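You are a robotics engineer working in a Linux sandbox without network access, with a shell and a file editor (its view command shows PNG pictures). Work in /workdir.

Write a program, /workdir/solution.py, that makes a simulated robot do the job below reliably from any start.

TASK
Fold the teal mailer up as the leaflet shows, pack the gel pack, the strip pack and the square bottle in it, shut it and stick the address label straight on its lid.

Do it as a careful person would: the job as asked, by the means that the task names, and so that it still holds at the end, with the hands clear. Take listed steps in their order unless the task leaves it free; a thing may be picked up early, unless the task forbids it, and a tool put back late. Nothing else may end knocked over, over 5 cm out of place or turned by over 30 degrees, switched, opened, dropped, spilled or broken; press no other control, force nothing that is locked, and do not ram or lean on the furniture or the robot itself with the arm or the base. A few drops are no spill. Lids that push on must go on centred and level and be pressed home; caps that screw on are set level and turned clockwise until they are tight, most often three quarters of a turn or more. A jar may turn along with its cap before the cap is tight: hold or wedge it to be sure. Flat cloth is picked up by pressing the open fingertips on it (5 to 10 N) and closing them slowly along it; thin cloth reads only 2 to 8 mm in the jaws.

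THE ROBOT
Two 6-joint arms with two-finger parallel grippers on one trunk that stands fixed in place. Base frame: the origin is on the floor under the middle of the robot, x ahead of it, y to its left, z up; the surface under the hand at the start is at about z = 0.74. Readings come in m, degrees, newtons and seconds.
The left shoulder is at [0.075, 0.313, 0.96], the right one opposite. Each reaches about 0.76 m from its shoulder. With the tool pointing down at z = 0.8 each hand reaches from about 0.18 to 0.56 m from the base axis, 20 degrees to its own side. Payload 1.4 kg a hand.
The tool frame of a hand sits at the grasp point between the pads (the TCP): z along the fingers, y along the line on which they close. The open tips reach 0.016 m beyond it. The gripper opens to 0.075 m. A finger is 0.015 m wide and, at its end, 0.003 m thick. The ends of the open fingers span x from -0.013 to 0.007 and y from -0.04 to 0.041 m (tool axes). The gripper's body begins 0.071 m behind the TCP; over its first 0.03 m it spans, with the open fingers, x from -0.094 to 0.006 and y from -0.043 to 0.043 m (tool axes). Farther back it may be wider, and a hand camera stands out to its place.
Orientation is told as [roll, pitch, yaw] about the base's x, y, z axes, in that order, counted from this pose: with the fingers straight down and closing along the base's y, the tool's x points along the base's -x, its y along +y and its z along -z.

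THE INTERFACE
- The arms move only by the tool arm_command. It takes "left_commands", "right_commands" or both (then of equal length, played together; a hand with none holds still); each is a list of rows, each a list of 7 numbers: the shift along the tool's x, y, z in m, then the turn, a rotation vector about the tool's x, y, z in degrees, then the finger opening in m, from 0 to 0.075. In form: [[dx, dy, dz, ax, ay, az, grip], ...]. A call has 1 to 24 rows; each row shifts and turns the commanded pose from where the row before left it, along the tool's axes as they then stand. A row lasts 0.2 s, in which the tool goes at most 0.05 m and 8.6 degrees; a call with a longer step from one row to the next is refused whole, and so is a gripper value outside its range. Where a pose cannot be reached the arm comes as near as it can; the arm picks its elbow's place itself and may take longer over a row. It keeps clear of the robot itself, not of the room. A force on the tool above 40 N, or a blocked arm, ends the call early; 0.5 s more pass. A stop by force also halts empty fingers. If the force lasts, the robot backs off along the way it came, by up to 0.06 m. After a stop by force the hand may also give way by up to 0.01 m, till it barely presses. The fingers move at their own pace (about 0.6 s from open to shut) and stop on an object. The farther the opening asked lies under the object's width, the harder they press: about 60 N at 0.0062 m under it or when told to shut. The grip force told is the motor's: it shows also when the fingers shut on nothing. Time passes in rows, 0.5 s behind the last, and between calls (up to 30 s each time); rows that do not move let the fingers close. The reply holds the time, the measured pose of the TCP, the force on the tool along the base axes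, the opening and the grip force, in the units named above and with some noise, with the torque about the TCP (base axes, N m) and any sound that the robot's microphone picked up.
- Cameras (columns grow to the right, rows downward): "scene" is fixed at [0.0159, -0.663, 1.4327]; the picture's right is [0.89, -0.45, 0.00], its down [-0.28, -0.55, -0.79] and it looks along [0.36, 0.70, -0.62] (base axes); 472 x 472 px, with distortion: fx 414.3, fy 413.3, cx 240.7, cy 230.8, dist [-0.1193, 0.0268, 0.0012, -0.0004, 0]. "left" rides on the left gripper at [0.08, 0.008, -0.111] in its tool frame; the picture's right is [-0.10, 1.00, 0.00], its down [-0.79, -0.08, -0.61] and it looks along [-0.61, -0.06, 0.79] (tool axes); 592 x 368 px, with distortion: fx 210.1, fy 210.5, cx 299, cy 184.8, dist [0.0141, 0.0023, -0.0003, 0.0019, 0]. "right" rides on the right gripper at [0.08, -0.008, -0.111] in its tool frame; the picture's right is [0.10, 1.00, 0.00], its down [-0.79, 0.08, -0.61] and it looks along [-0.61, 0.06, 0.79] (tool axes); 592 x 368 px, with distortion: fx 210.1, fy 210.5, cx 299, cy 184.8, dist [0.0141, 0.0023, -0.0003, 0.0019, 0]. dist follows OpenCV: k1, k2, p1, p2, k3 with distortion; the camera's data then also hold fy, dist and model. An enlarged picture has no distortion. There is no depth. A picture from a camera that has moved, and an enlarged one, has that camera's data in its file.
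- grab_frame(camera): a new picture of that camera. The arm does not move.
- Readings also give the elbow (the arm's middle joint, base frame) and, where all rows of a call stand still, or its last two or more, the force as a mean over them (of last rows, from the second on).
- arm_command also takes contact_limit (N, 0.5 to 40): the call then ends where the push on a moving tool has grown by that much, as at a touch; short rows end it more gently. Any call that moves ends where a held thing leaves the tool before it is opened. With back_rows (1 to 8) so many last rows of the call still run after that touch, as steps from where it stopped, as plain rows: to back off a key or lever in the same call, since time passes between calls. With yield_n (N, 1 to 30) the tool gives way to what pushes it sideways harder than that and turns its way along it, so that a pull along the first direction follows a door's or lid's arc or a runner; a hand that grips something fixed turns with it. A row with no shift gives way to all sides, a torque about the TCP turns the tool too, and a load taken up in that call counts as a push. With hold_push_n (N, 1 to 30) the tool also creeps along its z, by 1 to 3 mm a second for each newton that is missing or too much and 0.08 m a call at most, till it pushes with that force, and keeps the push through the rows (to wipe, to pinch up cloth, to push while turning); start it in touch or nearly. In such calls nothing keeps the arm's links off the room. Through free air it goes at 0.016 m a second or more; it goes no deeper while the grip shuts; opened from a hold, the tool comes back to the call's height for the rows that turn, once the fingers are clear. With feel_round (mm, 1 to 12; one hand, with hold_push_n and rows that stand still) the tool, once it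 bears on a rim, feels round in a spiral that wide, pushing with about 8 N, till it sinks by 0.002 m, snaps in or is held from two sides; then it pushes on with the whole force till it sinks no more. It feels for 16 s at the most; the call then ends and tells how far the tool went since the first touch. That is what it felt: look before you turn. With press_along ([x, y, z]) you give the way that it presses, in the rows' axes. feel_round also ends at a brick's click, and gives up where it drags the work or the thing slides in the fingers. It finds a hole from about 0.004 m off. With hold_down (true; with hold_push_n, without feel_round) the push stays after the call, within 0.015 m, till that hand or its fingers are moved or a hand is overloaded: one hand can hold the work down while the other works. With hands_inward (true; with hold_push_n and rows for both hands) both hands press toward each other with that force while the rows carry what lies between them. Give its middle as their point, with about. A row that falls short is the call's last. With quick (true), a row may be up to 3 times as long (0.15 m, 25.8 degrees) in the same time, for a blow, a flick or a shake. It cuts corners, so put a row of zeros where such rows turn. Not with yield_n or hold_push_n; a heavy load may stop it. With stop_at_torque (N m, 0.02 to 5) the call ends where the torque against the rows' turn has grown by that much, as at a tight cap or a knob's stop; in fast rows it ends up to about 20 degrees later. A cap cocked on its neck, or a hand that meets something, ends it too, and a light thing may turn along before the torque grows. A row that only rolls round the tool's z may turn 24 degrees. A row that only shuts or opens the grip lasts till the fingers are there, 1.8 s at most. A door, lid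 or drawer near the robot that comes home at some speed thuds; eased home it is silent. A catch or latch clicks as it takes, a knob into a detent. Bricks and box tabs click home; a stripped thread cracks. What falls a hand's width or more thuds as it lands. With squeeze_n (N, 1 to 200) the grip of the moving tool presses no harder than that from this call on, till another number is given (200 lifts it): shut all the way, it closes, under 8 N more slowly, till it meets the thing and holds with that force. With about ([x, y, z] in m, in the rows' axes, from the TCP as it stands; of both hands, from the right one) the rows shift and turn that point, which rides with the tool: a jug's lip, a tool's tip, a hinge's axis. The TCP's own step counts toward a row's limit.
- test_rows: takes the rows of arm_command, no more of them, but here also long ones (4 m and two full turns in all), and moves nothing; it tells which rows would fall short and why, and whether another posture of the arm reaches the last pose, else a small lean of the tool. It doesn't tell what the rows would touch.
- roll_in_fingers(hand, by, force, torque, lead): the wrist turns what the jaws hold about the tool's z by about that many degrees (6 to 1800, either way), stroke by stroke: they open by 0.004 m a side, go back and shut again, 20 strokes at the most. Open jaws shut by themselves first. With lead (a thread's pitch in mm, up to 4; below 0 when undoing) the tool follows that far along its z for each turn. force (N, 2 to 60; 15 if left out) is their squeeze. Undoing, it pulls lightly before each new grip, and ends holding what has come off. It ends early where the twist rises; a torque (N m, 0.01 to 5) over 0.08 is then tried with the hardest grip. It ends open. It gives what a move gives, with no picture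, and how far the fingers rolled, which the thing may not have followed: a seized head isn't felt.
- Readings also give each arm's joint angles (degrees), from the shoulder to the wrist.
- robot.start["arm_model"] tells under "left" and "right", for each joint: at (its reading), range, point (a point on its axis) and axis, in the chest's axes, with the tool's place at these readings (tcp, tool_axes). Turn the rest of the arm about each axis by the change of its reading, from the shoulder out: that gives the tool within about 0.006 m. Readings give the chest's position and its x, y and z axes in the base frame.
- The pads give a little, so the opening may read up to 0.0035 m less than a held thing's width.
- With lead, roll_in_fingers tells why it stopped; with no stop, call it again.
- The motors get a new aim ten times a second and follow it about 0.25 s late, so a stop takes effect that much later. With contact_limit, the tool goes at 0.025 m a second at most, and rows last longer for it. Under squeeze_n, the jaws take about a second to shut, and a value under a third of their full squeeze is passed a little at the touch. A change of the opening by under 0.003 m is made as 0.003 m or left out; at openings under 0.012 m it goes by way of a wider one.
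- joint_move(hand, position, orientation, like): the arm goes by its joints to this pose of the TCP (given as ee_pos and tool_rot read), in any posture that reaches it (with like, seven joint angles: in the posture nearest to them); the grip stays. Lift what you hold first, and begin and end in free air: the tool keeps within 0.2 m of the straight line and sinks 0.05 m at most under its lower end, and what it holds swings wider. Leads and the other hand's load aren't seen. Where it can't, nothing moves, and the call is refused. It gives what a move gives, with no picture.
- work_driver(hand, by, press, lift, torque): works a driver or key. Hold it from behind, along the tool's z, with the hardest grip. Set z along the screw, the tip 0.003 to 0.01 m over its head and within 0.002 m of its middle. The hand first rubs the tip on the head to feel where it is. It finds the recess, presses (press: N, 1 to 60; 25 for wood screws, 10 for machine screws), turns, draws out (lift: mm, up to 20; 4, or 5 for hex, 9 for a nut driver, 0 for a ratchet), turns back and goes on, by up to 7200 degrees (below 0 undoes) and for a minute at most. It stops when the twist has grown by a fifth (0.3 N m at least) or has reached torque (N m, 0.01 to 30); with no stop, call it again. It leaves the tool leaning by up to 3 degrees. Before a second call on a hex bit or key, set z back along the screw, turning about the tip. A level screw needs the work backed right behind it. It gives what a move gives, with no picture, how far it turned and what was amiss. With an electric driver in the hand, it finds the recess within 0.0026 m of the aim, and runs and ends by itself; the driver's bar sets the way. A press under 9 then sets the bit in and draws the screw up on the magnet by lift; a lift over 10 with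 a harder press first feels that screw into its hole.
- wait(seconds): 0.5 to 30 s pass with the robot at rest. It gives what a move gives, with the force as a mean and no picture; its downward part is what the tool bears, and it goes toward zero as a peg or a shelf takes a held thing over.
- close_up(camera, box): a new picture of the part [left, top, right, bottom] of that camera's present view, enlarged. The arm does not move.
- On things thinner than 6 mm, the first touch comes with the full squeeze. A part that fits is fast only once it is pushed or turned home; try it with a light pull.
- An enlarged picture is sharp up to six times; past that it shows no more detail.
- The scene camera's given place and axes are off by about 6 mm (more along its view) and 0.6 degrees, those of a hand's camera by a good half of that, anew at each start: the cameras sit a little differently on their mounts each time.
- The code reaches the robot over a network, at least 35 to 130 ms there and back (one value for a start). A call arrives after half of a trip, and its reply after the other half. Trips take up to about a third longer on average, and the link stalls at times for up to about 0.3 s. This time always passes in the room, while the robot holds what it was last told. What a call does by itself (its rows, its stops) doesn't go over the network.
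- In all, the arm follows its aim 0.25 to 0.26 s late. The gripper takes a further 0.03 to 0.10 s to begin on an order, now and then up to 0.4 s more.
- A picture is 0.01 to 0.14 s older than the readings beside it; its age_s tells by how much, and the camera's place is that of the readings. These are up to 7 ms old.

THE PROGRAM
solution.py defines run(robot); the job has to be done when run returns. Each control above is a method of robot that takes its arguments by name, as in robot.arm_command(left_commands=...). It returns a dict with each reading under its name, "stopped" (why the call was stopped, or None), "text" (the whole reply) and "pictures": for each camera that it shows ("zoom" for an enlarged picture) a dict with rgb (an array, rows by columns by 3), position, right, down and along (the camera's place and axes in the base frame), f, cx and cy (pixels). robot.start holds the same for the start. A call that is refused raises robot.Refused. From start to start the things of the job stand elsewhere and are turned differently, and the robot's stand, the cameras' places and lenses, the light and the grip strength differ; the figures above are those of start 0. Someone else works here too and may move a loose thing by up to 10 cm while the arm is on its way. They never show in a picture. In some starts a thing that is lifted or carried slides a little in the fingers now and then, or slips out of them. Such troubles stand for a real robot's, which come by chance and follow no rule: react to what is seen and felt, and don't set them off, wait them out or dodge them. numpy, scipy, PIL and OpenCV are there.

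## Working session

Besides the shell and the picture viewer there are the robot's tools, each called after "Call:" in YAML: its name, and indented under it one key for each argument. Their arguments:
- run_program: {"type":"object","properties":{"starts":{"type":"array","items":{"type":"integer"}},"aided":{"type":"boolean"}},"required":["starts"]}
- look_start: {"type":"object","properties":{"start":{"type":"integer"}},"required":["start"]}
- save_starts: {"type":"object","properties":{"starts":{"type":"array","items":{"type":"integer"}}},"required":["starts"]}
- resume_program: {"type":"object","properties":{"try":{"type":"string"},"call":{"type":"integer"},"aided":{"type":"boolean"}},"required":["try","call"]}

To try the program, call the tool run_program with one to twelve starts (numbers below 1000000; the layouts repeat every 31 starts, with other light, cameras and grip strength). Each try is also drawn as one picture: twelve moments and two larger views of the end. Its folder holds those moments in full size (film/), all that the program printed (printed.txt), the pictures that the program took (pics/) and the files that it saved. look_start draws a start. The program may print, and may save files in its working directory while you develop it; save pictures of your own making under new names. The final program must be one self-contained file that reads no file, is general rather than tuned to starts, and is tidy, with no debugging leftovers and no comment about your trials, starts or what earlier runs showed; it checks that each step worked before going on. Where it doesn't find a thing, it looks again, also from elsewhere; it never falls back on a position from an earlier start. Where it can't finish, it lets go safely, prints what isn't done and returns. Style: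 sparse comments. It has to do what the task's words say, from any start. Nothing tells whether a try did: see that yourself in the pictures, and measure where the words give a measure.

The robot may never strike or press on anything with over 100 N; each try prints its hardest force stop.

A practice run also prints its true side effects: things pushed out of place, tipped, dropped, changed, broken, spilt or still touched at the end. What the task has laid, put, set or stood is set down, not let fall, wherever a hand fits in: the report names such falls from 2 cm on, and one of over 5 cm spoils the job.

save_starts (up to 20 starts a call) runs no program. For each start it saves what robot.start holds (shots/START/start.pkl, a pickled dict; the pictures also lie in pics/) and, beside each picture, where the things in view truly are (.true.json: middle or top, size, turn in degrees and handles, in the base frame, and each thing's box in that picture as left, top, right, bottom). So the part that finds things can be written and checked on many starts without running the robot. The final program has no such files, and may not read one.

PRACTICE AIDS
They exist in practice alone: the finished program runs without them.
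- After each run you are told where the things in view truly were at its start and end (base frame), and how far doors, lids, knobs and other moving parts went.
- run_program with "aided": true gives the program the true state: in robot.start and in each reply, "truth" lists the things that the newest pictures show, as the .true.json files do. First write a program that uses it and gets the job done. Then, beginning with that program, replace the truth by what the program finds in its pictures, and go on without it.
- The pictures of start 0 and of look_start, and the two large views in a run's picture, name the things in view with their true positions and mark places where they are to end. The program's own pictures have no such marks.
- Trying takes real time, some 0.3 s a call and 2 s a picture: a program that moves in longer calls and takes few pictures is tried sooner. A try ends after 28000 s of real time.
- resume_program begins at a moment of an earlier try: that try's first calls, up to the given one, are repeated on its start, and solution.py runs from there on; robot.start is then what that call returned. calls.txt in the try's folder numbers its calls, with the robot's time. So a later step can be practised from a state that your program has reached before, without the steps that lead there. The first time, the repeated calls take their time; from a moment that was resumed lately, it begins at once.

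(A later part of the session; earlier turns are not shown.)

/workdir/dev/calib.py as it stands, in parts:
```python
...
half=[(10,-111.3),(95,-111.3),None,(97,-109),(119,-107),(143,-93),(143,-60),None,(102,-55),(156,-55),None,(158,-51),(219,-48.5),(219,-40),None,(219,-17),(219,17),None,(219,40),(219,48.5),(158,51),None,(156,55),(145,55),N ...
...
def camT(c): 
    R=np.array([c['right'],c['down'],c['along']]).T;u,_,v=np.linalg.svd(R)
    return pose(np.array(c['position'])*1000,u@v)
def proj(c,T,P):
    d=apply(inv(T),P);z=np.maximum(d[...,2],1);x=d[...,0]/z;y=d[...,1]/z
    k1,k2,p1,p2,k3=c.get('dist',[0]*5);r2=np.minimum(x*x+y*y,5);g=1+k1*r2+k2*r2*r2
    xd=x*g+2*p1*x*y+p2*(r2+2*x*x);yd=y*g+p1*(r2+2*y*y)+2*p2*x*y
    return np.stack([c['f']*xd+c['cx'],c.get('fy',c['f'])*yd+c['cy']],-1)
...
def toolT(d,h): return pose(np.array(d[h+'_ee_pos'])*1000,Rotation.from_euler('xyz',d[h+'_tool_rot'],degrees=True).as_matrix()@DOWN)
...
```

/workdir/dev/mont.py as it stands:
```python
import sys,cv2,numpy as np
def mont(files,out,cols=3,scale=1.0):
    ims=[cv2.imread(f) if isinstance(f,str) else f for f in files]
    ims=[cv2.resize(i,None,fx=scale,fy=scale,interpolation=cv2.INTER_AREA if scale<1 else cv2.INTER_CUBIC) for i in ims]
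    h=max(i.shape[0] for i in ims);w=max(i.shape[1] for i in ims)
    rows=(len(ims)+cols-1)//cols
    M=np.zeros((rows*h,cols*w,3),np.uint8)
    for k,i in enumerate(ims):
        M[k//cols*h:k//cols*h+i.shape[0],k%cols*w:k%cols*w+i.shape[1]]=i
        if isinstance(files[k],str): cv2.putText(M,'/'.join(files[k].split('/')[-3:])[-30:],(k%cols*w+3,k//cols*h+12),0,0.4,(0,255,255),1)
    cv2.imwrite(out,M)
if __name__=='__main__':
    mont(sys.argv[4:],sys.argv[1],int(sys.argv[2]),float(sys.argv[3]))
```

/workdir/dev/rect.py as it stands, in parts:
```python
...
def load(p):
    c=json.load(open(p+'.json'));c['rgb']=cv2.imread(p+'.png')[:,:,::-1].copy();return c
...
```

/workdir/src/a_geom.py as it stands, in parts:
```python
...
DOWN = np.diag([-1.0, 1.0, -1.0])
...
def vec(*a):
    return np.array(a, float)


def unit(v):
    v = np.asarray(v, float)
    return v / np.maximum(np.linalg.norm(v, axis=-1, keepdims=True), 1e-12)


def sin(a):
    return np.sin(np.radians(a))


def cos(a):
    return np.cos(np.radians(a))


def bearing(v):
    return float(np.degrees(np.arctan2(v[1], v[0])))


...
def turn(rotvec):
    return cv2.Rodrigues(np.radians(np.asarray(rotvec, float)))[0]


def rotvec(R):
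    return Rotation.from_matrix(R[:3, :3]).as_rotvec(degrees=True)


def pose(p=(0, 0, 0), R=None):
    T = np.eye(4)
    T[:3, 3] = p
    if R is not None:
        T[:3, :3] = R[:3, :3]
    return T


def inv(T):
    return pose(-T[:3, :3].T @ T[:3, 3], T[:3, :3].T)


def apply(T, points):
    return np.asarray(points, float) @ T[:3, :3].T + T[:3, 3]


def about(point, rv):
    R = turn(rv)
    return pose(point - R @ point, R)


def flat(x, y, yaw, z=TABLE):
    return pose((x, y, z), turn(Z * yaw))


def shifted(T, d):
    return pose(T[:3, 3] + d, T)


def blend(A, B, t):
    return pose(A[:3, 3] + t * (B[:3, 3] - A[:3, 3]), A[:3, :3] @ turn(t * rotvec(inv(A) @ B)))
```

```bash
cd /workdir; cat > src/b_arm.py <<'E'
# ---------------------------------------------------------------- arms

WRIST = vec(-44.0, 0, -166.3)
TIP = vec(0, 0, 16.0)
UPPER, FORE, FORE_RISE, DROP = 264.0, np.hypot(245, 60), bearing((245, 60)), 74.0
LOW = vec(-140, -88, 20, -88, -88, -118)
HIGH = vec(140, 118, 175, 88, 88, 118)
SIDE = {'left': 1, 'right': -1}


def forward(side, q):
    """Pose of the fingertips for joint angles q."""
    pitch, rise = q[1] + q[2] + q[3] - 180, 90 + FORE_RISE - q[1] - q[2]
    r = 20 + UPPER * sin(q[1]) + FORE * cos(rise) - DROP * sin(pitch)
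    z = 960 + UPPER * cos(q[1]) + FORE * sin(rise) - DROP * cos(pitch)
    R = turn(Z * q[0]) @ turn(Y * pitch) @ turn(X * q[4]) @ turn(Z * q[5]) @ DOWN
    return pose(vec(60 + r * cos(q[0]), 300 * side + r * sin(q[0]), z) + R @ (TIP - WRIST), R)


def inverse(side, T):
    """Joint angles for a fingertip pose, and the room left to the nearest limit."""
    w = apply(T, WRIST - TIP) - (60, 300 * side, 960)
    swing = bearing(w)
    R = turn(-Z * swing) @ T[:3, :3] @ DOWN
    pitch = bearing((R[2, 2], R[0, 2]))
    lean = -np.degrees(np.arcsin(np.clip(R[1, 2], -1, 1)))
    r, z = np.hypot(w[0], w[1]) - 20 + DROP * sin(pitch), w[2] + DROP * cos(pitch)
    d = np.hypot(r, z)
    up = bearing((r, z)) + np.degrees(np.arccos(min(1, (UPPER ** 2 + d * d - FORE ** 2) / (2 * UPPER * d))))
    rise = bearing((r - UPPER * cos(up), z - UPPER * sin(up)))
    q = vec(swing, 90 - up, FORE_RISE + up - rise, pitch + 90 - FORE_RISE + rise, lean, bearing((R[1, 1], R[1, 0])))
    return q, min((q - LOW).min(), (HIGH - q).min()) + min(0, UPPER + FORE - d)


class Arm:
    """One arm. Its poses are those of the point between the fingertips."""

    def __init__(self, name, reading):
        self.name, self.side = name, SIDE[name]
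        self.bias = np.zeros(6)
        self.note(reading)
        self.sent, self.grip = self.read, min(75.0, self.width)

    def note(self, reading):
        R = Rotation.from_euler('xyz', reading[self.name + '_tool_rot'], degrees=True).as_matrix() @ DOWN
        self.read = pose(np.array(reading[self.name + '_ee_pos']) * 1000, R) @ pose(TIP)
        self.width = reading[self.name + '_grip_width'] * 1000
        self.force = np.array(reading.get(self.name + '_mean force', reading[self.name + '_force']))

    def to_true(self, T, bias=None):
        q = inverse(self.side, T)[0]
        return forward(self.side, q + (self.bias if bias is None else bias)) @ inv(forward(self.side, q)) @ T

    def to_read(self, T):
        return self.to_true(T, -self.bias)

    def room(self, T):
        return inverse(self.side, self.to_read(T))[1]

    @property
    def at(self):
        return self.to_true(self.read)

    @property
    def aim(self):
        return self.to_true(self.sent)


def row(A, B, grip):
    step = pose(TIP) @ inv(A) @ B @ pose(-TIP)
    return [*map(float, step[:3, 3] / 1000), *map(float, rotvec(step)), float(np.clip(grip, 0, 75)) / 1000]


class Body:
    """Sends fingertip paths of one or both arms to the robot."""

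    def __init__(self, robot):
        self.robot = robot
        self.left, self.right = Arm('left', robot.start), Arm('right', robot.start)
        self.heard = []

    def note(self, reply):
        self.left.note(reply)
        self.right.note(reply)
        return reply

    def move(self, paths, speed=150, spin=40, rest=0, **options):
        """paths: arm -> list of poses or (pose, opening); the lists are played in step."""
        tracks = {arm: [(arm.sent, arm.grip)] for arm in paths}
        for k in range(max(map(len, paths.values()))):
            legs, n = {}, 1
            for arm, path in paths.items():
                A, g = tracks[arm][-1]
                goal = path[min(k, len(path) - 1)]
                B, h = goal if isinstance(goal, tuple) else (goal, g)
                B = arm.to_read(B)
                step = row(A, B, h)
                n = max(n, np.linalg.norm(step[:3]) * 5000 / speed, np.linalg.norm(step[3:6]) * 5 / spin)
                legs[arm] = A, B, g, h
            n = int(np.ceil(n - 1e-6))
            for arm, (A, B, g, h) in legs.items():
                tracks[arm] += [(blend(A, B, i / n), g + (h - g) * i / n) for i in range(1, n + 1)]
        for track in tracks.values():
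            track += track[-1:] * rest
        for i in range(1, len(track), 24):
            rows = {arm.name + '_commands': [row(t[j - 1][0], *t[j]) for j in range(i, min(i + 24, len(t)))]
                    for arm, t in tracks.items()}
            reply = self.note(self.robot.arm_command(**rows, **options))
            for arm, t in tracks.items():
                arm.sent, arm.grip = t[min(i + 24, len(t)) - 1]
                if reply['stopped'] or 'hold_push_n' in options:
                    arm.sent = arm.read
            if reply['stopped']:
                break
        return reply

    def jump(self, arm, T):
        """A move by the joints, which also renews the commanded pose."""
        goal = arm.to_read(T)
        angles = Rotation.from_matrix(goal[:3, :3] @ DOWN).as_euler('xyz', degrees=True)
        try:
            reply = self.robot.joint_move(hand=arm.name, position=(apply(goal, -TIP) / 1000).tolist(),
                                          orientation=angles.tolist())
        except self.robot.Refused:
            return False
        self.note(reply)
        arm.sent = arm.read if reply['stopped'] else goal
        return not reply['stopped']


E
cat > src/c_model.py <<'E'
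# ---------------------------------------------------------------- the mailer
# Its frame: origin under the middle of the floor, x to the right, y toward the lid.

HALF = 1.5


def mirrored(half):
    return half + [(-x, y) for x, y in half[::-1]]


def die_cut():
    """name -> (parent, point on the crease, outward direction, outline) in the flat blank."""
    ear = [(95, 56.8), (139.5, 56.8), (143.3, 61), (143.3, 93), (119, 107.3), (95, 109)]
    wing = [(87, 114.3), (92, 114.7), (100, 117.3), (110, 124.5), (120, 135), (128.5, 146.5), (135, 157),
            (135, 191.7), (87, 208.8)]
    flap = [(81.8, 216), (81.8, 246), (80, 254.5), (75.4, 260.7), (69.2, 265), (61, 267)]
    panels = {'floor': (None, (0, 0), (0, 0), mirrored([(98.3, -54), (98.3, 54)])),
              'front': ('floor', (0, -54), (0, -1), mirrored([(95, -111.3), (95, -54)])),
              'back': ('floor', (0, 54), (0, 1), mirrored([(95, 54), (95, 112)])),
              'lid': ('back', (0, 112), (0, 1), mirrored([(87, 112), (87, 216)])),
              'flap': ('lid', (0, 216), (0, 1), mirrored(flap))}
    for s in (1, -1):
        parts = {'front ear': ('front', 95, [(x, -y) for x, y in ear[::-1]]),
                 'back ear': ('back', 95, ear),
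                 'wing': ('lid', 87, wing),
                 'outer': ('floor', 98.3, [(98.3, -55), (156.3, -55), (156.3, 55), (98.3, 55)]),
                 'top': (('outer', s), 156.3, [(156.3, -51), (163, -50.7), (163, 50.7), (156.3, 51)]),
                 'inner': (('top', s), 163, [(163, -50.7), (218.1, -48.4), (218.1, 48.4), (163, 50.7)])}
        for name, (parent, at, outline) in parts.items():
            panels[name, s] = parent, (s * at, 0), (s, 0), [(s * x, y) for x, y in outline[::s]]
    return {name: (parent, vec(*at, HALF), vec(*out, 0), np.array([(*p, HALF) for p in outline]))
            for name, (parent, at, out, outline) in panels.items()}


PANELS = die_cut()
NAMES = list(PANELS)
CREASES = NAMES[1:]


def frames(angles):
    """Where the folds take each panel, in the mailer's frame."""
    out = {'floor': np.eye(4)}
    for name in CREASES:
        parent, at, outward, _ = PANELS[name]
        out[name] = out[parent] @ about(at, vec(outward[1], -outward[0], 0) * angles.get(name, 0))
    return out


def cut_edges(step=4.0):
    """Points along the cut edges: panel index, place and outward direction."""
    found = []
    for k, (name, (_, _, _, outline)) in enumerate(PANELS.items()):
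        for a, b in zip(outline, np.roll(outline, -1, 0)):
            n, d = int(np.linalg.norm(b - a) / step), unit(b - a)
            out = vec(d[1], -d[0], 0)
            for t in (np.arange(n) + 0.5) / max(n, 1):
                p = a + t * (b - a)
                joined = any(cv2.pointPolygonTest(o[3][:, :2].astype('f4'), tuple((p + out / 2)[:2]), False) >= 0
                             for o in PANELS.values())
                notch, tab = name == 'front' and abs(p[0]) < 12, abs(p[0]) > 218 and 16 < abs(p[1]) < 40
                if not (joined or notch or tab):
                    found.append((k, p, out))
    for s in (1, -1):
        for t in (1, -1):
            for y in (21, 26, 31, 36):
                found += [(0, vec(s * 88.8, t * y, HALF), s * X), (0, vec(s * 93.6, t * y, HALF), -s * X)]
            found += [(0, vec(s * 91.2, t * 16.8, HALF), t * Y), (0, vec(s * 91.2, t * 39.6, HALF), -t * Y)]
    for a in (30, 60, 90, 120, 150):
        found.append((1, vec(10.4 * cos(a), 10.4 * sin(a) - 111.3, HALF), -vec(cos(a), sin(a), 0)))
    return [np.array(column) for column in zip(*found)]


EDGE_PANEL, EDGE_AT, EDGE_OUT = cut_edges()


E
cat > dev/tips.py <<'E'
import pickle
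for f in 'a_geom b_arm c_model'.split(): exec(open(f'src/{f}.py').read())
import sys; sys.path.insert(0,'dev')
from calib import proj,camT,toolT
np.set_printoptions(precision=2,suppress=True,linewidth=200)
st=pickle.load(open('shots/0/start.pkl','rb'))
for h in SIDE:
    a=Arm(h,st);q,m=inverse(a.side,a.read);print(q,m,st[h+'_joint angles'],np.abs(forward(a.side,q)-a.read).max())
print(len(EDGE_AT))
for s in range(0,31,5):
    st=pickle.load(open(f'shots/{s}/start.pkl','rb'))
    for h in SIDE:
        c=st['pictures'][h];K=inv(toolT(st,h))@camT(c);print(s,h,K[:3,3],rotvec(K),c['f'],c['cx'],c['cy'],c['rgb'].shape,st['pictures']['scene']['rgb'].shape,st['pictures']['scene']['f'])
ims=[]
for s in(4,6,14):
    for tag,h,d in pickle.load(open(f'runs/005_start{s}/log.pkl','rb')):
        if tag=='tip' and d[h+'_grip_width']>.07:
            c=d['pictures']['zoom'];im=c['rgb'][:,:,::-1].copy();w=d[h+'_grip_width']*500
            for y in(w,-w):
                for p in((5,y,16),(-5,y,16),(6,y,0),(6,y,-30)):
                    u=proj(c,camT(c),apply(toolT(d,h),p));cv2.circle(im,tuple(map(int,u)),2,(0,0,255),-1)
            ims.append(im)
from mont import mont
mont(ims,'pics/m.png',3,1)
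E
python3 dev/tips.py
```

```text
[ 41.84   3.97  90.45  84.77   0.61 -41.64] 3.230992279027191 [-41.8, 4.0, 0.0, 90.4, 84.8, 90.7, -41.7] 1.7053025658242404e-13
[ 35.92  24.34  80.53  75.78  -0.39 -35.82] 12.217997758023742 [35.9, 24.4, 0.0, 80.5, 75.8, 90.4, 35.8] 1.1368683772161603e-13
509
0 left [  80.49    7.42 -110.77] [-28.47 -31.27  91.8 ] 210.1 299.0 184.8 (368, 592, 3) (472, 472, 3) 414.3
0 right [  78.99   -7.11 -110.51] [-30.63 -27.63  81.07] 210.1 299.0 184.8 (368, 592, 3) (472, 472, 3) 414.3
5 left [  80.36    7.24 -110.61] [-28.4  -31.36  91.86] 210.1 299.0 184.8 (368, 592, 3) (472, 472, 3) 566.1
5 right [  79.32   -6.81 -110.42] [-30.55 -27.66  81.19] 210.1 299.0 184.8 (368, 592, 3) (472, 472, 3) 566.1
10 left [  79.74    8.17 -110.85] [-28.46 -31.26  91.81] 210.1 299.0 184.8 (368, 592, 3) (472, 472, 3) 450.3
10 right [  81.68   -8.05 -110.54] [-30.63 -27.64  81.13] 210.1 299.0 184.8 (368, 592, 3) (472, 472, 3) 450.3
15 left [  80.87    7.37 -110.52] [-28.4  -31.48  91.84] 210.1 299.0 184.8 (368, 592, 3) (472, 472, 3) 566.1
15 right [  78.97   -7.43 -110.64] [-30.5  -27.8   81.21] 210.1 299.0 184.8 (368, 592, 3) (472, 472, 3) 566.1
20 left [  80.82    7.65 -110.63] [-28.36 -31.39  91.75] 210.1 299.0 184.8 (368, 592, 3) (472, 472, 3) 528.1
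20 right [  79.18   -7.66 -110.6 ] [-30.58 -27.72  81.11] 210.1 299.0 184.8 (368, 592, 3) (472, 472, 3) 528.1
25 left [  79.88    7.83 -110.65] [-28.5  -31.36  91.82] 210.1 299.0 184.8 (368, 592, 3) (472, 472, 3) 447.0
25 right [  81.69   -7.27 -110.35] [-30.63 -27.67  81.11] 210.1 299.0 184.8 (368, 592, 3) (472, 472, 3) 447.0
30 left [  80.36    7.32 -110.69] [-28.34 -31.54  91.79] 210.1 299.0 184.8 (368, 592, 3) (472, 472, 3) 420.1
30 right [  79.6    -6.87 -110.33] [-30.45 -27.82  81.08] 210.1 299.0 184.8 (368, 592, 3) (472, 472, 3) 420.1
```

View /workdir/pics/m.png

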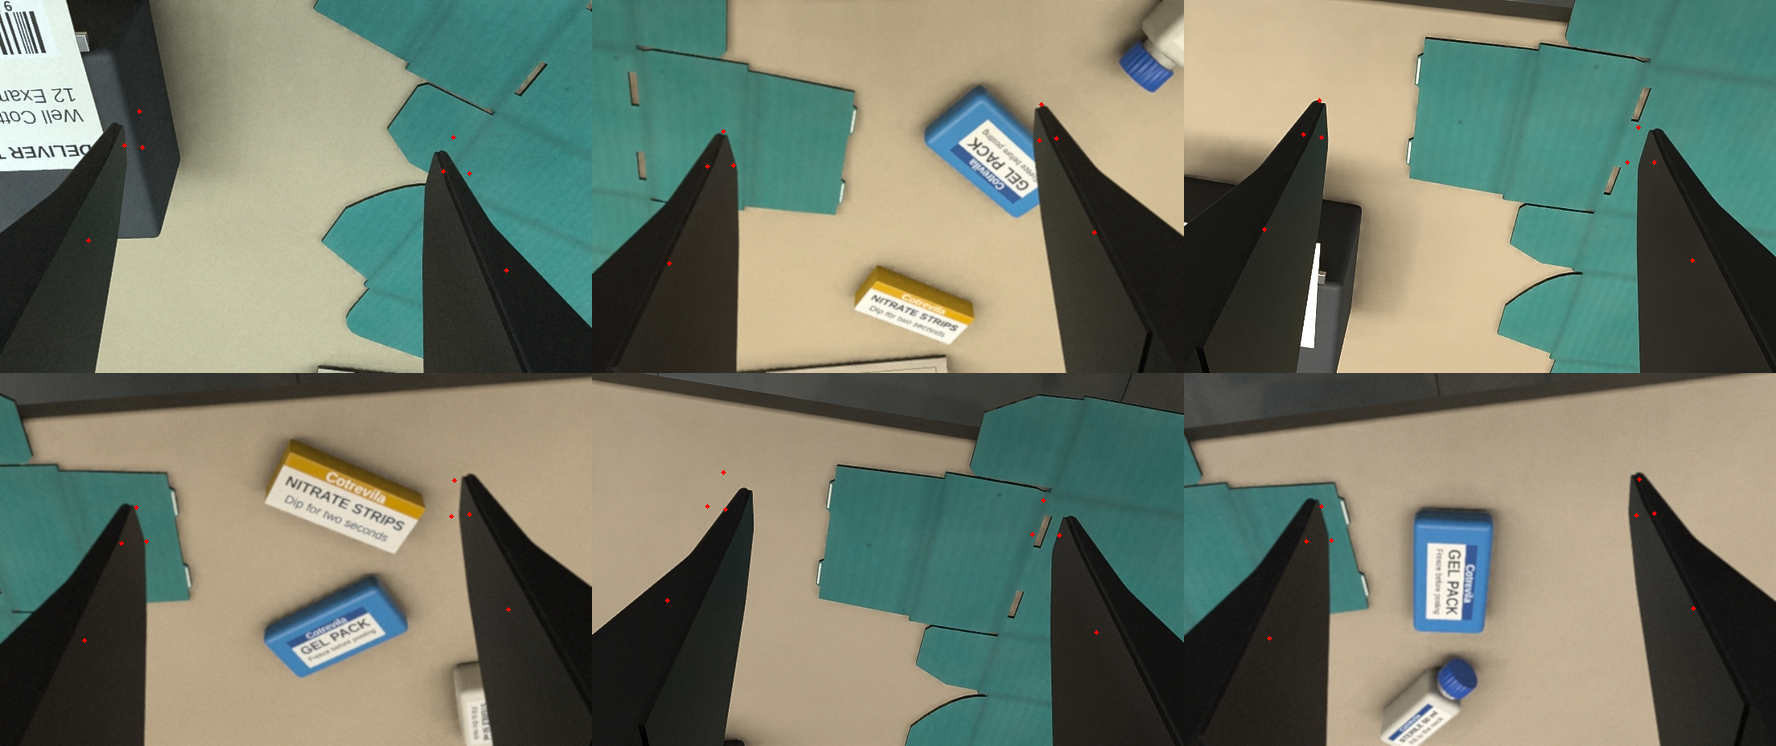

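```bash
cd /workdir; cat > dev/t.py <<'E'
import pickle
for f in 'a_geom b_arm c_model'.split(): exec(open(f'src/{f}.py').read())
np.set_printoptions(precision=2,suppress=True,linewidth=200)
D=pickle.load(open('dev/calib.pkl','rb'))
for s,d in D.items():
    for h in SIDE:
        O=[o for o in d['obs'] if o['h']==h]
        A=np.vstack([np.c_[o['A'][:3,:3],np.eye(3)] for o in O]);b=np.concatenate([o['T0'][:3,3]-o['A'][:3,3] for o in O])
        x=np.linalg.lstsq(A,b,rcond=None)[0];r=[rotvec(inv(o['A'])@o['T0']) for o in O];print(s,h,x,np.std(A@x-b),np.mean(r,0),np.std(r,0))
for o in D[4]['obs'][:8]: print((inv(o['A'])@o['T0'])[:3,3],rotvec(inv(o['A'])@o['T0']),np.array(o['q'])-o['q0'])
E
python3 dev/t.py; grep -c ee_pos runs/003_start4/printed.txt
```

```text
4 left [  80.48    7.79 -110.88    0.33    0.55   -0.31] 0.1649046118809895 [-28.47 -31.33  91.76] [0.05 0.04 0.03]
4 right [  80.39   -7.84 -110.89   -1.08   -1.05   -0.45] 0.15494529074102936 [-30.59 -27.73  81.08] [0.04 0.04 0.03]
6 left [  80.43    7.88 -110.95   -0.58   -0.28   -0.4 ] 0.15382605422362394 [-28.49 -31.34  91.8 ] [0.06 0.09 0.05]
6 right [  80.25   -7.91 -110.71    1.61   -0.31   -0.32] 0.17053876583749908 [-30.54 -27.79  81.09] [0.09 0.04 0.03]
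14 left [  80.45    7.87 -111.08   -0.24   -0.55   -0.38] 0.3079661198500014 [-28.52 -31.31  91.78] [0.09 0.15 0.06]
14 right [  80.35   -7.82 -110.92    1.4     0.72   -0.43] 0.180680616847846 [-30.54 -27.8   81.05] [0.1  0.06 0.03]
[  80.78   -6.59 -110.67] [-30.58 -27.74  81.1 ] [-0.2  7.4  0.  -7.2  5.7  2.9  0.8]
[  81.96   -7.86 -110.3 ] [-30.6  -27.79  81.12] [-1.2 -3.2  0.   6.9 -3.7 -1.6  3.7]
[  80.4    -9.83 -110.76] [-30.63 -27.69  81.08] [-1.6  0.1  0.   0.   1.4  0.1  0.8]
[  81.22   -6.64 -110.36] [-30.61 -27.76  81.12] [ 1.5 -2.5  0.   7.  -1.1  5.6  2.4]
[  80.89   -6.12 -111.2 ] [-30.52 -27.75  81.05] [-2.4  6.3  0.  -7.2  5.5 -0.1  4.2]
[  81.23   -9.03 -111.05] [-30.58 -27.68  81.06] [-3.2  0.1  0.   0.  -1.6 -3.5 -4.4]
[  81.31   -7.03 -110.  ] [-30.56 -27.76  81.02] [-0.8  5.5  0.  -9.4  5.8 -0.4 -4.3]
[  81.7    -7.9  -110.65] [-30.62 -27.74  81.12] [ 2.2  3.1  0.  -1.3 -1.4  3.5 -0.8]
0
```

```bash
cd /workdir; cat > src/d_sight.py <<'E'
# ---------------------------------------------------------------- seeing

def given_pose(picture):
    u, _, v = np.linalg.svd(np.array([picture['right'], picture['down'], picture['along']]).T)
    return pose(np.array(picture['position']) * 1000, u @ v)


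def sample(image, uv):
    uv = np.clip(uv, -50, 5000).astype('f4')
    grid = uv if uv.ndim == 3 else uv[None]
    out = cv2.remap(image, grid[..., 0], grid[..., 1], cv2.INTER_LINEAR, borderMode=cv2.BORDER_REPLICATE)
    return out if uv.ndim == 3 else out[0]


def hand_parts(width):
    """The gripper as convex point sets in the fingertip frame."""
    def block(xs, ys, zs):
        return np.array([(x, y, z) for x in xs for y in ys for z in zs], float)

    parts = [block((-94, 6), (-48, 48), (-117, -80)), block((-76, -12), (-32, 32), (-215, -117)),
             block((66, 100), (-22, 22), (-150, -115)), block((-20, 70), (-8, 8), (-140, -120))]
    cuts = [(0, -6, 3), (-22, -24, 8), (-45, -48, 18), (-62, -92, 27), (-80, -94, 28)]
    for s in (1, -1):
        rings = [block((x, 6), (s * width / 2, s * (width / 2 + t)), (z,)) for z, x, t in cuts]
        parts += [np.vstack(pair) for pair in zip(rings, rings[1:])]
    return parts


class Shot:
    def __init__(self, camera, picture, body):
        self.camera, self.picture = camera, picture
        self.rgb = np.asarray(picture['rgb'], 'f4')
        r, g, b = cv2.split(self.rgb)
        self.teal = g - r - np.maximum(0, b - g)
        self.light = (r + g + b) / 3
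        self.card = (cv2.blur(self.teal, (3, 3)) > 0.2 * cv2.blur(g, (3, 3)) + 3).astype('f4')
        self.given = given_pose(picture)
        self.hands = {arm.name: (arm.read, arm.width) for arm in (body.left, body.right)}
        self.T = self.given

    def project(self, points, T=None):
        c = self.picture
        d = apply(inv(self.T if T is None else T), points)
        z = np.maximum(d[..., 2], 1)
        x, y = d[..., 0] / z, d[..., 1] / z
        k1, k2, p1, p2, _ = c.get('dist', [0] * 5)
        r2 = np.minimum(x * x + y * y, 3.5)
        g = 1 + k1 * r2 + k2 * r2 * r2
        return np.stack([c['f'] * (x * g + 2 * p1 * x * y + p2 * (r2 + 2 * np.minimum(x * x, 4))) + c['cx'],
                         c.get('fy', c['f']) * (y * g + p1 * (r2 + 2 * np.minimum(y * y, 4)) + 2 * p2 * x * y)
                         + c['cy']], -1)

    def rays(self, uv):
        c = self.picture
        K = np.array([[c['f'], 0, c['cx']], [0, c.get('fy', c['f']), c['cy']], [0, 0, 1]])
        xy = cv2.undistortPoints(np.asarray(uv, float).reshape(-1, 1, 2), K, np.array(c.get('dist', [0.0] * 5)))[:, 0]
        return np.c_[xy, np.ones(len(xy))] @ self.T[:3, :3].T

    def on_level(self, uv, z):
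        d = self.rays(uv)
        return self.T[:3, 3] + d * ((z - self.T[2, 3]) / d[:, 2:])

    def within(self, uv, border=4):
        h, w = self.teal.shape
        return (uv[..., 0] > border) & (uv[..., 0] < w - border) & (uv[..., 1] > border) & (uv[..., 1] < h - border)


def through_card(eye, points, placed, own):
    """Which points are hidden from the eye by another panel."""
    hidden = np.zeros(len(points), bool)
    for k, name in enumerate(NAMES):
        back = inv(placed[k])
        e, p = apply(back, eye), apply(back, points)
        t = (HALF - e[2]) / (p[:, 2] - e[2] + 1e-9)
        hit = e[:2] + t[:, None] * (p - e)[:, :2]
        corners = PANELS[name][3][:, :2]
        along = unit(np.roll(corners, -1, 0) - corners)
        normal = np.c_[along[:, 1], -along[:, 0]]
        inside = (hit @ normal.T - (corners * normal).sum(1)).max(1) < 2
        hidden |= inside & (t > 0) & (t < 1) & (own != k)
    return hidden


class Sight:
    """Keeps one estimate of the joint offsets, the camera mounts, the mailer's place and its folds."""
    BIAS = {'left': slice(0, 6), 'right': slice(6, 12)}
    MOUNT = {'left': slice(12, 18), 'right': slice(18, 24), 'scene': slice(24, 30)}
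    PLACE, FOLDS, SIZE = slice(30, 36), slice(36, 52), 52
    PLAY = vec(0.17, 0.1, 0.15, 0.2, 0.12, 0.25)

    def __init__(self, robot, body):
        self.robot, self.body = robot, body
        self.x = np.zeros(self.SIZE)
        spread = [1, 1, 1, 2, 2, 2.5] * 2 + [3, 3, 3, 0.4, 0.4, 0.4] * 2 + [7, 7, 12, 0.7, 0.7, 0.7] + [0.01] * 22
        self.P = np.diag(np.square(spread))
        self.mount = {name: inv(getattr(body, name).read) @ given_pose(robot.start['pictures'][name]) for name in SIDE}

    def place_of(self, x):
        px, py, yaw, lift, *tilt = x[self.PLACE]
        return flat(px, py, yaw, TABLE + lift) @ pose(R=turn((*tilt, 0)))

    @property
    def place(self):
        return self.place_of(self.x)

    @property
    def folds(self):
        return dict(zip(CREASES, self.x[self.FOLDS]))

    def reset(self, i, value, spread):
        self.P[i, :] = self.P[:, i] = 0
        self.x[i], self.P[i, i] = value, spread ** 2

    def expect(self, name, angle, spread):
        self.reset(self.FOLDS.start + CREASES.index(name), angle, spread)

    def expect_place(self, T, spread):
        for k, (value, scale) in enumerate(((T[0, 3], 1), (T[1, 3], 1), (bearing(T[:, 0]), 0.5))):
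            self.reset(self.PLACE.start + k, value, spread * scale)

    def camera_of(self, shot, x, play=0):
        m = x[self.MOUNT[shot.camera]]
        fix = pose(m[:3], turn(m[3:]))
        if shot.camera == 'scene':
            return shot.given @ fix
        hand = getattr(self.body, shot.camera).to_true(shot.hands[shot.camera][0], x[self.BIAS[shot.camera]] + play)
        return hand @ self.mount[shot.camera] @ fix

    def shoot(self, camera, box=None):
        if box is None:
            picture = self.robot.grab_frame(camera=camera)['pictures'][camera]
        else:
            picture = self.robot.close_up(camera=camera, box=[int(v) for v in box])['pictures']['zoom']
        shot = Shot(camera, picture, self.body)
        shot.T = self.camera_of(shot, self.x)
        return shot

    def zoom(self, camera, points, margin=8):
        """An enlarged picture around these points."""
        whole = Shot(camera, self.robot.start['pictures'][camera], self.body)
        uv = whole.project(points, self.camera_of(whole, self.x))
        size = np.array(whole.teal.shape[::-1])
        low, high = np.clip(uv.min(0) - margin, 0, size), np.clip(uv.max(0) + margin, 0, size)
        span = size * max(((high - low) / size).max(), 0.17)
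        if span[0] > 0.85 * size[0]:
            return self.shoot(camera)
        corner = np.clip((low + high - span) / 2, 0, size - span)
        return self.shoot(camera, [*corner, *(corner + span)])

    def hand_mask(self, shot, grow=5):
        mask = np.zeros(shot.teal.shape, 'u1')
        for name, (read, width) in shot.hands.items():
            T = getattr(self.body, name).to_true(read)
            for k, part in enumerate(hand_parts(width)):
                points = apply(T, part)
                if (name != shot.camera or k not in (1, 2, 3)) and apply(inv(shot.T), points)[:, 2].min() > 5:
                    cv2.fillConvexPoly(mask, cv2.convexHull(np.clip(shot.project(points), -3e3, 3e3).astype('i4')), 1)
        return cv2.dilate(mask, np.ones((grow, grow), 'u1')).astype('f4')

    def keep(self, x, P):
        self.x, self.P = x[:self.SIZE].copy(), P[:self.SIZE, :self.SIZE].copy()
        for name in SIDE:
            getattr(self.body, name).bias = self.x[self.BIAS[name]].copy()

    def see_fingertips(self, arm):
        """Finds how the camera sits on its mount from the tips of the open fingers."""
        tips = np.array([(4.5, s * (arm.width / 2 + 1), 0) for s in (1, -1)])
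        shot = self.zoom(arm.name, apply(arm.at, tips), 30)
        level = np.percentile(shot.rgb[..., 1], 70)
        dark = cv2.morphologyEx((cv2.blur(shot.rgb[..., 1], (3, 3)) < 0.6 * level).astype('u1'), cv2.MORPH_OPEN,
                                np.ones((5, 5), 'u1'))
        _, blobs = cv2.connectedComponents(dark)
        seen = []
        for tip in tips:
            end, root = shot.project(apply(arm.at, [tip, tip + (-4, np.sign(tip[1]) * 3, -28)]))
            u, v = np.clip(root, 0, np.array(dark.shape[::-1]) - 1).astype(int)
            pixels = np.argwhere(blobs == blobs[v, u])[:, ::-1]
            reach = pixels @ unit(end - root)
            seen.append(pixels[reach > reach.max() - 3].mean(0) + 2 * unit(end - root))
            if not dark[v, u] or np.linalg.norm(seen[-1] - end) > 0.085 * shot.picture['f']:
                return False

        def miss(x):
            return (shot.project(apply(arm.to_true(arm.read, x[self.BIAS[arm.name]]), tips),
                                 self.camera_of(shot, x)) - seen).ravel() / 1.5

        J = np.array([(miss(self.x + d) - miss(self.x)) * 100 for d in np.eye(self.SIZE) / 100]).T
        S = np.linalg.inv(J @ self.P @ J.T + np.eye(4))
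        if miss(self.x) @ S @ miss(self.x) > 25:
            return False
        gain = self.P @ J.T @ S
        self.keep(self.x - gain @ miss(self.x), self.P - gain @ J @ self.P)
        return True

    def find_blank(self, shots):
        """Searches the whole table for the flat blank; returns the share of it that was seen."""
        cell = 5.0
        gx, gy = np.meshgrid(np.arange(-150, 1100, cell), np.arange(-750, 750, cell), indexing='ij')
        votes, count = np.zeros(gx.shape, 'f4'), np.zeros(gx.shape, 'f4')
        for shot in shots:
            uv = shot.project(np.dstack([gx, gy, 0 * gx + TABLE]))
            bare = ((shot.rgb[..., 0] > 1.1 * shot.rgb[..., 2]) & (shot.light > 80)).astype('f4')
            vote = sample(shot.card - bare, uv) * shot.within(uv)
            votes, count = votes + vote, count + abs(vote)
        votes /= np.maximum(count, 1)
        best = 0, None
        for yaw in range(0, 360, 3):
            stencil = np.zeros((113, 113), 'f4')
            for panel in PANELS.values():
                corners = (panel[3] @ turn(Z * yaw).T)[:, 1::-1] / cell + 56
                cv2.fillConvexPoly(stencil, np.round(corners).astype('i4'), 1)
            _, score, _, (j, i) = cv2.minMaxLoc(cv2.matchTemplate(votes, stencil / stencil.sum(), cv2.TM_CCORR))
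            if score > best[0]:
                best = score, flat(gx[i + 56, 0], gy[0, j + 56], yaw)
        if best[1] is not None:
            self.expect_place(best[1], 20)
        return best[0]

    def panels_of(self, x):
        place = self.place_of(x)
        return np.array([place @ T for T in frames(dict(zip(CREASES, x[self.FOLDS]))).values()])

    def match_edges(self, shot, placed, reach):
        """Pairs visible points of the cut edges with edges in the picture."""
        eye = shot.T[:3, 3]
        T = placed[EDGE_PANEL]
        world = np.einsum('nij,nj->ni', T[:, :3, :3], EDGE_AT) + T[:, :3, 3]
        face = np.sign(((eye - world) * T[:, :3, 2]).sum(1))[:, None] * HALF
        local, world = EDGE_AT + face * Z, world + face * T[:, :3, 2]
        out = np.einsum('nij,nj->ni', T[:, :3, :3], EDGE_OUT)
        uv = shot.project(world)
        along = shot.project(world + np.cross(T[:, :3, 2], out)) - uv
        n = unit(np.c_[along[:, 1], -along[:, 0]])
        n *= np.sign(((shot.project(world + out) - uv) * n).sum(1))[:, None]
        ok = shot.within(uv) & ~through_card(eye, world, placed, EDGE_PANEL) & (sample(shot.masked, uv) < 0.5)
        steps = np.arange(-reach, reach + 0.1, 0.5)
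        line, d = uv[:, None] + n[:, None] * steps[:, None], n[:, None]
        drop = sample(shot.teal, line - d) - sample(shot.teal, line + d)
        fair = (sample(shot.card, line - 2.5 * d) > 0.5) & (sample(shot.card, line + 2.5 * d) < 0.5) \
            & (sample(shot.masked, line + 2 * d) < 0.5) & shot.within(line)
        k = (drop * fair * (1 - 0.4 * abs(steps) / reach)).argmax(1)
        peak = (drop * fair)[np.arange(len(k)), k]
        w = np.maximum(drop - peak[:, None] / 2, 0) * (abs(steps - steps[k][:, None]) < 2)
        found = uv + n * ((w * steps).sum(1) / (w.sum(1) + 1e-9))[:, None]
        shown = ok.sum()
        ok &= peak > 8
        return EDGE_PANEL[ok], local[ok], found[ok], n[ok], shown

    def fit(self, shots, reaches=(10, 7, 5, 3, 3)):
        """Fits the estimate to the pictures; returns the share of the visible outline that agrees."""
        size = self.SIZE + 6 * len(shots)
        x = prior = np.r_[self.x, np.zeros(size - self.SIZE)]
        weight = np.diag(np.r_[np.zeros(self.SIZE), np.tile(self.PLAY, len(shots)) ** -2.0])
        weight[:self.SIZE, :self.SIZE] = np.linalg.inv(self.P)

        def cameras(x):
            return [self.camera_of(shot, x, play) for shot, play in zip(shots, x[self.SIZE:].reshape(-1, 6))]

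        def misses(eyes, placed):
            out = []
            for shot, eye, (k, local, found, n, _) in zip(shots, eyes, pairs):
                world = np.einsum('nij,nj->ni', placed[k, :3, :3], local) + placed[k, :3, 3]
                out.append(((shot.project(world, eye) - found) * n).sum(1))
            return np.concatenate(out)

        for shot, eye in zip(shots, cameras(x)):
            shot.T = eye
            shot.masked = self.hand_mask(shot)
        for reach in reaches:
            eyes, placed = cameras(x), self.panels_of(x)
            for shot, eye in zip(shots, eyes):
                shot.T = eye
            pairs = [self.match_edges(shot, placed, reach) for shot in shots]
            r = misses(eyes, placed)
            J = np.array([(misses(eyes, self.panels_of(x + d)) if self.PLACE.start <= i < self.SIZE else
                           misses(cameras(x + d), placed)) - r for i, d in enumerate(np.eye(size) / 100)]).T * 100
            step = np.zeros(size)
            for scale in (reach, reach / 2, reach / 4, reach / 5):
                w = 1 / (1 + ((r + J @ step) / scale) ** 2) / (0.6 * reach) ** 2
                H = weight + J.T @ (J * w[:, None])
                step = -np.linalg.solve(H, weight @ (x - prior) + J.T @ (w * r))
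            x = x + step
        for shot, eye in zip(shots, cameras(x)):
            shot.T = eye
        share = (abs(r + J @ step) < 1.5).sum() / max(40, sum(pair[4] for pair in pairs))
        if share > 0.4:
            self.keep(x, np.linalg.inv(H))
        return share


E
cat > src/e_job.py <<'E'
# ---------------------------------------------------------------- the job

def hand(p, yaw, lean=0.0, toward=None):
    """Fingertips at p, the sloping side of the fingers toward yaw, the tips leaning toward a bearing."""
    toward = yaw if toward is None else toward
    return pose(p, turn(vec(sin(toward), -cos(toward), 0) * lean) @ turn(Z * yaw) @ DOWN)


class Job:
    def __init__(self, robot):
        self.robot = robot
        self.body = Body(robot)
        self.left, self.right = self.body.left, self.body.right
        self.sight = Sight(robot, self.body)

    def go(self, arm, *path, **options):
        return self.body.move({arm: list(path)}, **options)

    def rest_pose(self, arm):
        return hand((300, 270 * arm.side, 940), -45 * arm.side, 25)

    def survey(self):
        arms = self.left, self.right
        self.body.move({arm: [(self.rest_pose(arm), 0)] for arm in arms}, speed=200)
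        shots = [self.sight.shoot(camera) for camera in ('scene', 'left', 'right')]
        log('blank', self.sight.find_blank(shots))
        for shot in shots:
            log('fit', self.sight.fit([shot], (24, 18, 12, 8, 5, 3, 3)))
        for arm in arms:
            self.calibrate(arm)

    def calibrate(self, arm):
        centre, s, tips = apply(self.sight.place, (0, 40, 0)), arm.side, False
        ahead = bearing(centre - (60, 300 * s, 0))
        for back, height, yaw, lean, toward in ((60, 110, 0, 25, 0), (30, 70, -60, 25, -40), (10, 60, 0, 15, 0),
                                                (50, 70, 70, 25, 50)):
            p = centre + (-back * cos(ahead), -back * sin(ahead), height)
            T = hand(p, ahead + s * yaw, lean, ahead + s * toward)
            while arm.room(T) < 5:
                T = shifted(T, (-10 * cos(ahead), -10 * sin(ahead), 0))
            self.go(arm, (T, 0 if tips else 75), rest=1)
            tips = tips or self.sight.see_fingertips(arm)
            log('calib', tips, self.sight.fit([self.sight.shoot(arm.name)], (14, 10, 6, 4, 3)))
        self.go(arm, (self.rest_pose(arm), 0))


E
cat > dev/devtools.py <<'E'
import pickle, time, traceback
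np.set_printoptions(precision=1, suppress=True, linewidth=200)
_LOG = open('log.txt', 'w')
class Spy:
    def __init__(self, robot):
        self.r = robot; self.start = robot.start; self.Refused = robot.Refused; self.n = 0; self.truth = {}; self.last = robot.start
        self.take(robot.start)
    def take(self, r):
        self.fresh = {t['name']: t for t in r.get('truth', [])}
        self.truth.update(self.fresh)
    def __getattr__(self, name):
        def call(**k):
            self.n += 1
            r = getattr(self.r, name)(**k)
            self.take(r)
            if 'clock' in r: self.last = r
            odd = [l for l in r['text'].split('\n') if not l.startswith(('left_', 'right_', 'chest', 'clock', 'right joints', 'left joints')) and 'times; it has' not in l and l.strip()]
            if (odd or r['stopped']) and name not in ('grab_frame',): log('   !', name, r['stopped'], odd)
            return r
        return call
SPY = None
def log(*a):
    a = [round(float(v), 2) if isinstance(v, (float, np.floating)) else v for v in a]
    print(f'[{SPY.n}]' if SPY else '', *a, file=_LOG, flush=True)
SHORT = {'teal mailer ' + k: v for k, v in {'front wall': 'front', 'back wall': 'back', 'lid': 'lid', 'tuck flap': 'flap'}.items()}
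for _s, _n in ((1, 'right'), (-1, 'left')):
    for _k, _v in {'front ear': 'front ear', 'back ear': 'back ear', 'lid wing': 'wing', 'outer wall': 'outer', 'wall top': 'top', 'inner wall': 'inner'}.items():
        SHORT[f'teal mailer {_n} {_k}'] = (_v, _s)
def nm(n): return n if isinstance(n, str) else {'front ear': 'fe', 'back ear': 'be', 'wing': 'w', 'outer': 'o', 'top': 't', 'inner': 'i'}[n[0]] + 'LR'[n[1] > 0]
def true_folds(fresh=True): return {SHORT[k]: t['now'] for k, t in (SPY.fresh if fresh else SPY.truth).items() if k in SHORT}
def truth_line():
    m = SPY.truth.get('teal mailer')
    if not m: return ''
    return f"{m['centre']} {m['yaw']} t{m['tilt']} " + ' '.join(f'{nm(k)}={v:.0f}' for k, v in true_folds().items() if abs(v) > .5)
def state(job, arm):
    B = inv(job.sight.place)
    return f"{arm.name[0]} at {apply(B, arm.at[:3, 3])} aim {apply(B, arm.aim[:3, 3])} F {B[:3, :3] @ arm.force} w {arm.width:.1f}"
def snap(job, tag, cams=('scene',), focus=None, arm=None):
    got = {}
    for cam in cams:
        if cam == 'scene':
            c, r = focus or ((0, 40, 40), 170)
            shot = job.sight.zoom('scene', apply(job.sight.place, vec(*c) + r * np.vstack([np.eye(3), -np.eye(3)]) * (1, 1, .6)), 0)
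        else: shot = job.sight.shoot(cam)
        got.update(SPY.fresh)
        im = np.ascontiguousarray(shot.rgb[..., ::-1]).astype('u1')
        if cam != 'scene': im = np.ascontiguousarray(im[::-1, ::-1])
        cv2.imwrite(f's{SPY.n:03d}_{tag}.jpg', im)
    SPY.fresh = got
    log(tag, truth_line(), '|', state(job, arm) if arm else '')
def save(job, tag):
    d = {k: v for k, v in vars(job).items() if k not in ('robot', 'body', 'left', 'right', 'sight')}
    pickle.dump(dict(n=SPY.n, job=d, left=vars(job.left), right=vars(job.right), x=job.sight.x, P=job.sight.P, mount=job.sight.mount,
                     pictures={c: {**p, 'rgb': np.asarray(p['rgb']).shape} for c, p in SPY.start['pictures'].items()}), open(f'state_{tag}.pkl', 'wb'))
    log('SAVED', tag)
def restore(blob):
    import base64
    d = pickle.loads(base64.b64decode(blob))
    r = SPY.wait(seconds=0.5)
    SPY.start = {**r, 'pictures': {c: {**p, 'rgb': np.zeros(p['rgb'], 'u1')} for c, p in d['pictures'].items()}}
    job = Job(SPY)
    vars(job).update(d['job']); vars(job.left).update(d['left']); vars(job.right).update(d['right'])
    job.sight.mount = d['mount']; job.sight.keep(d['x'], d['P']); job.body.note(r)
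    return job
def run(robot):
    global SPY
    SPY = Spy(robot); t0 = time.time()
    try:
        experiment(restore(BLOB) if BLOB else Job(SPY))
    except Exception:
        log(traceback.format_exc()); print('EXC')
    log('real', time.time() - t0, 'cpu', time.process_time())
E
cat > dev/build.py <<'E'
import sys,glob,base64,pickle
src=''.join(open(f).read() for f in sorted(glob.glob('src/*.py')))
blob=None
if len(sys.argv)>2:
    raw=open(sys.argv[2],'rb').read();blob=base64.b64encode(raw);print('resume at call',pickle.loads(raw)['n'])
open('solution.py','w').write(src+open('dev/devtools.py').read()+f'\nBLOB={blob!r}\n'+open(sys.argv[1]).read())
compile(open('solution.py').read(),'s','exec')
E
mkdir -p exp; cat > exp/e1.py <<'E'
def experiment(job):
    job.survey()
    S=job.sight;L,R=job.left,job.right
    log(S.x[:36].reshape(6,6)); log(np.sqrt(np.diag(S.P))[:36].reshape(6,6)); log(truth_line())
    save(job,'cal')
    B=S.place
    # holder
    job.go(L,B@hand((-40,0,40),45))
    for z in (10,6,3,0,-3,-6,-10,-14):
        job.go(L,B@hand((-40,0,z),45),rest=2);log(state(job,L))
    # scoop the right side wall
    H=lambda x,z: B@hand((x,0,z),90,30,180)
    job.go(R,H(232,40))
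    for z in (8,4,0,-3):
        job.go(R,H(232,z),rest=2);log(state(job,R))
    F=((170,0,20),90)
    snap(job,'down',('scene','right'),F,R)
    job.go(R,H(213,-2),speed=30,rest=2)
    snap(job,'touch',('scene','right'),F,R)
    for x,z in ((212,10),(208,22),(190,24),(150,28),(110,40),(80,40),(140,40),(200,40)):
        job.go(R,H(x,z),speed=50,rest=1)
        snap(job,f'x{x}',('scene',),F,R)
    job.robot.wait(seconds=20)
    snap(job,'wait',('scene',),F,R)
E
python3 dev/build.py exp/e1.py
cat > dev/show.sh <<'E'
#!/bin/bash
# usage: show.sh [start] [cols] [scale] [glob]
cd /workdir; d=$(ls -d runs/*_start${1:-*} | sort | tail -1); echo $d; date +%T; cut -c1-${W:-260} $d/log.txt
ls $d/${4:-s*}.jpg >/dev/null 2>&1 && python3 dev/mont.py pics/m.png ${2:-5} ${3:-0.65} $d/${4:-s*}.jpg
E
chmod +x dev/show.sh; sed -i "s#'/'.join(files\[k\].split('/')\[-3:\])\[-30:\]#files[k].split('/')[-1][:-4]#" dev/mont.py
cat > dev/t.py <<'E'
import pickle,glob,json,time
for f in sorted(glob.glob('src/*.py')): exec(open(f).read())
np.set_printoptions(precision=1,suppress=True,linewidth=200)
class Rb: pass
for s in range(0,31,3):
    r=Rb();r.start=pickle.load(open(f'shots/{s}/start.pkl','rb'));j=Job(r);S=j.sight;t=time.time()
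    shots=[Shot(c,r.start['pictures'][c],j.body) for c in('scene','left','right')]
    a=S.find_blank(shots);x=S.x[30:33].copy();b=[round(S.fit([sh],(24,18,12,8,5,3,3)),2) for sh in shots]
    m=[v for v in json.load(open(f'shots/{s}/pics/000_scene.true.json')).values() if isinstance(v,list)][0][0]
    print(s,round(a,2),x,np.array(b)*100,S.x[30:33],m['centre'],m['yaw']%360,round(time.time()-t,1))
E
python3 dev/t.py
```

```text
0 0.88 [ 360.  -10. -102.] [74. 74. 85.] [ 371.1    8.  -101.1] [0.364, 0.006, 0.741] 259.0 0.7
3 0.91 [470. -50.  24.] [80. 80. 65.] [476.7 -60.8  23.4] [0.478, -0.064, 0.742] 23.0 0.6
6 0.81 [415. -50. -90.] [76. 67. 80.] [434.3 -60.2 -92.7] [0.43, -0.059, 0.741] 267.0 0.6
9 0.85 [430.  15. -60.] [77. 74. 76.] [443.7  11.9 -60.2] [0.445, 0.014, 0.741] 300.0 0.6
12 0.88 [ 480. -110. -117.] [83. 75. 64.] [ 480.9 -122.8 -116.3] [0.48, -0.122, 0.741] 243.0 0.6
15 0.67 [465.   0. -84.] [67. 71. 64.] [480.8  -0.8 -87.8] [0.474, 0.003, 0.741] 273.0 0.7
18 0.91 [ 360.  -40. -117.] [71. 75. 85.] [ 340.8  -49.  -114.5] [0.349, -0.051, 0.741] 245.0 0.7
21 0.82 [380.  35. -90.] [73. 75. 74.] [388.9  33.1 -91. ] [0.379, 0.04, 0.741] 270.0 0.7
24 0.91 [ 425.   60. -123.] [68. 71. 86.] [ 429.8   34.2 -125.7] [0.427, 0.038, 0.741] 234.0 0.7
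27 0.76 [ 485.   30. -129.] [41. 82. 80.] [ 484.2   29.4 -128.4] [0.49, 0.03, 0.742] 231.0 0.7
30 0.8 [450. 145. -93.] [73. 64. 76.] [459.2 147.5 -92.5] [0.457, 0.144, 0.741] 267.0 0.6
```

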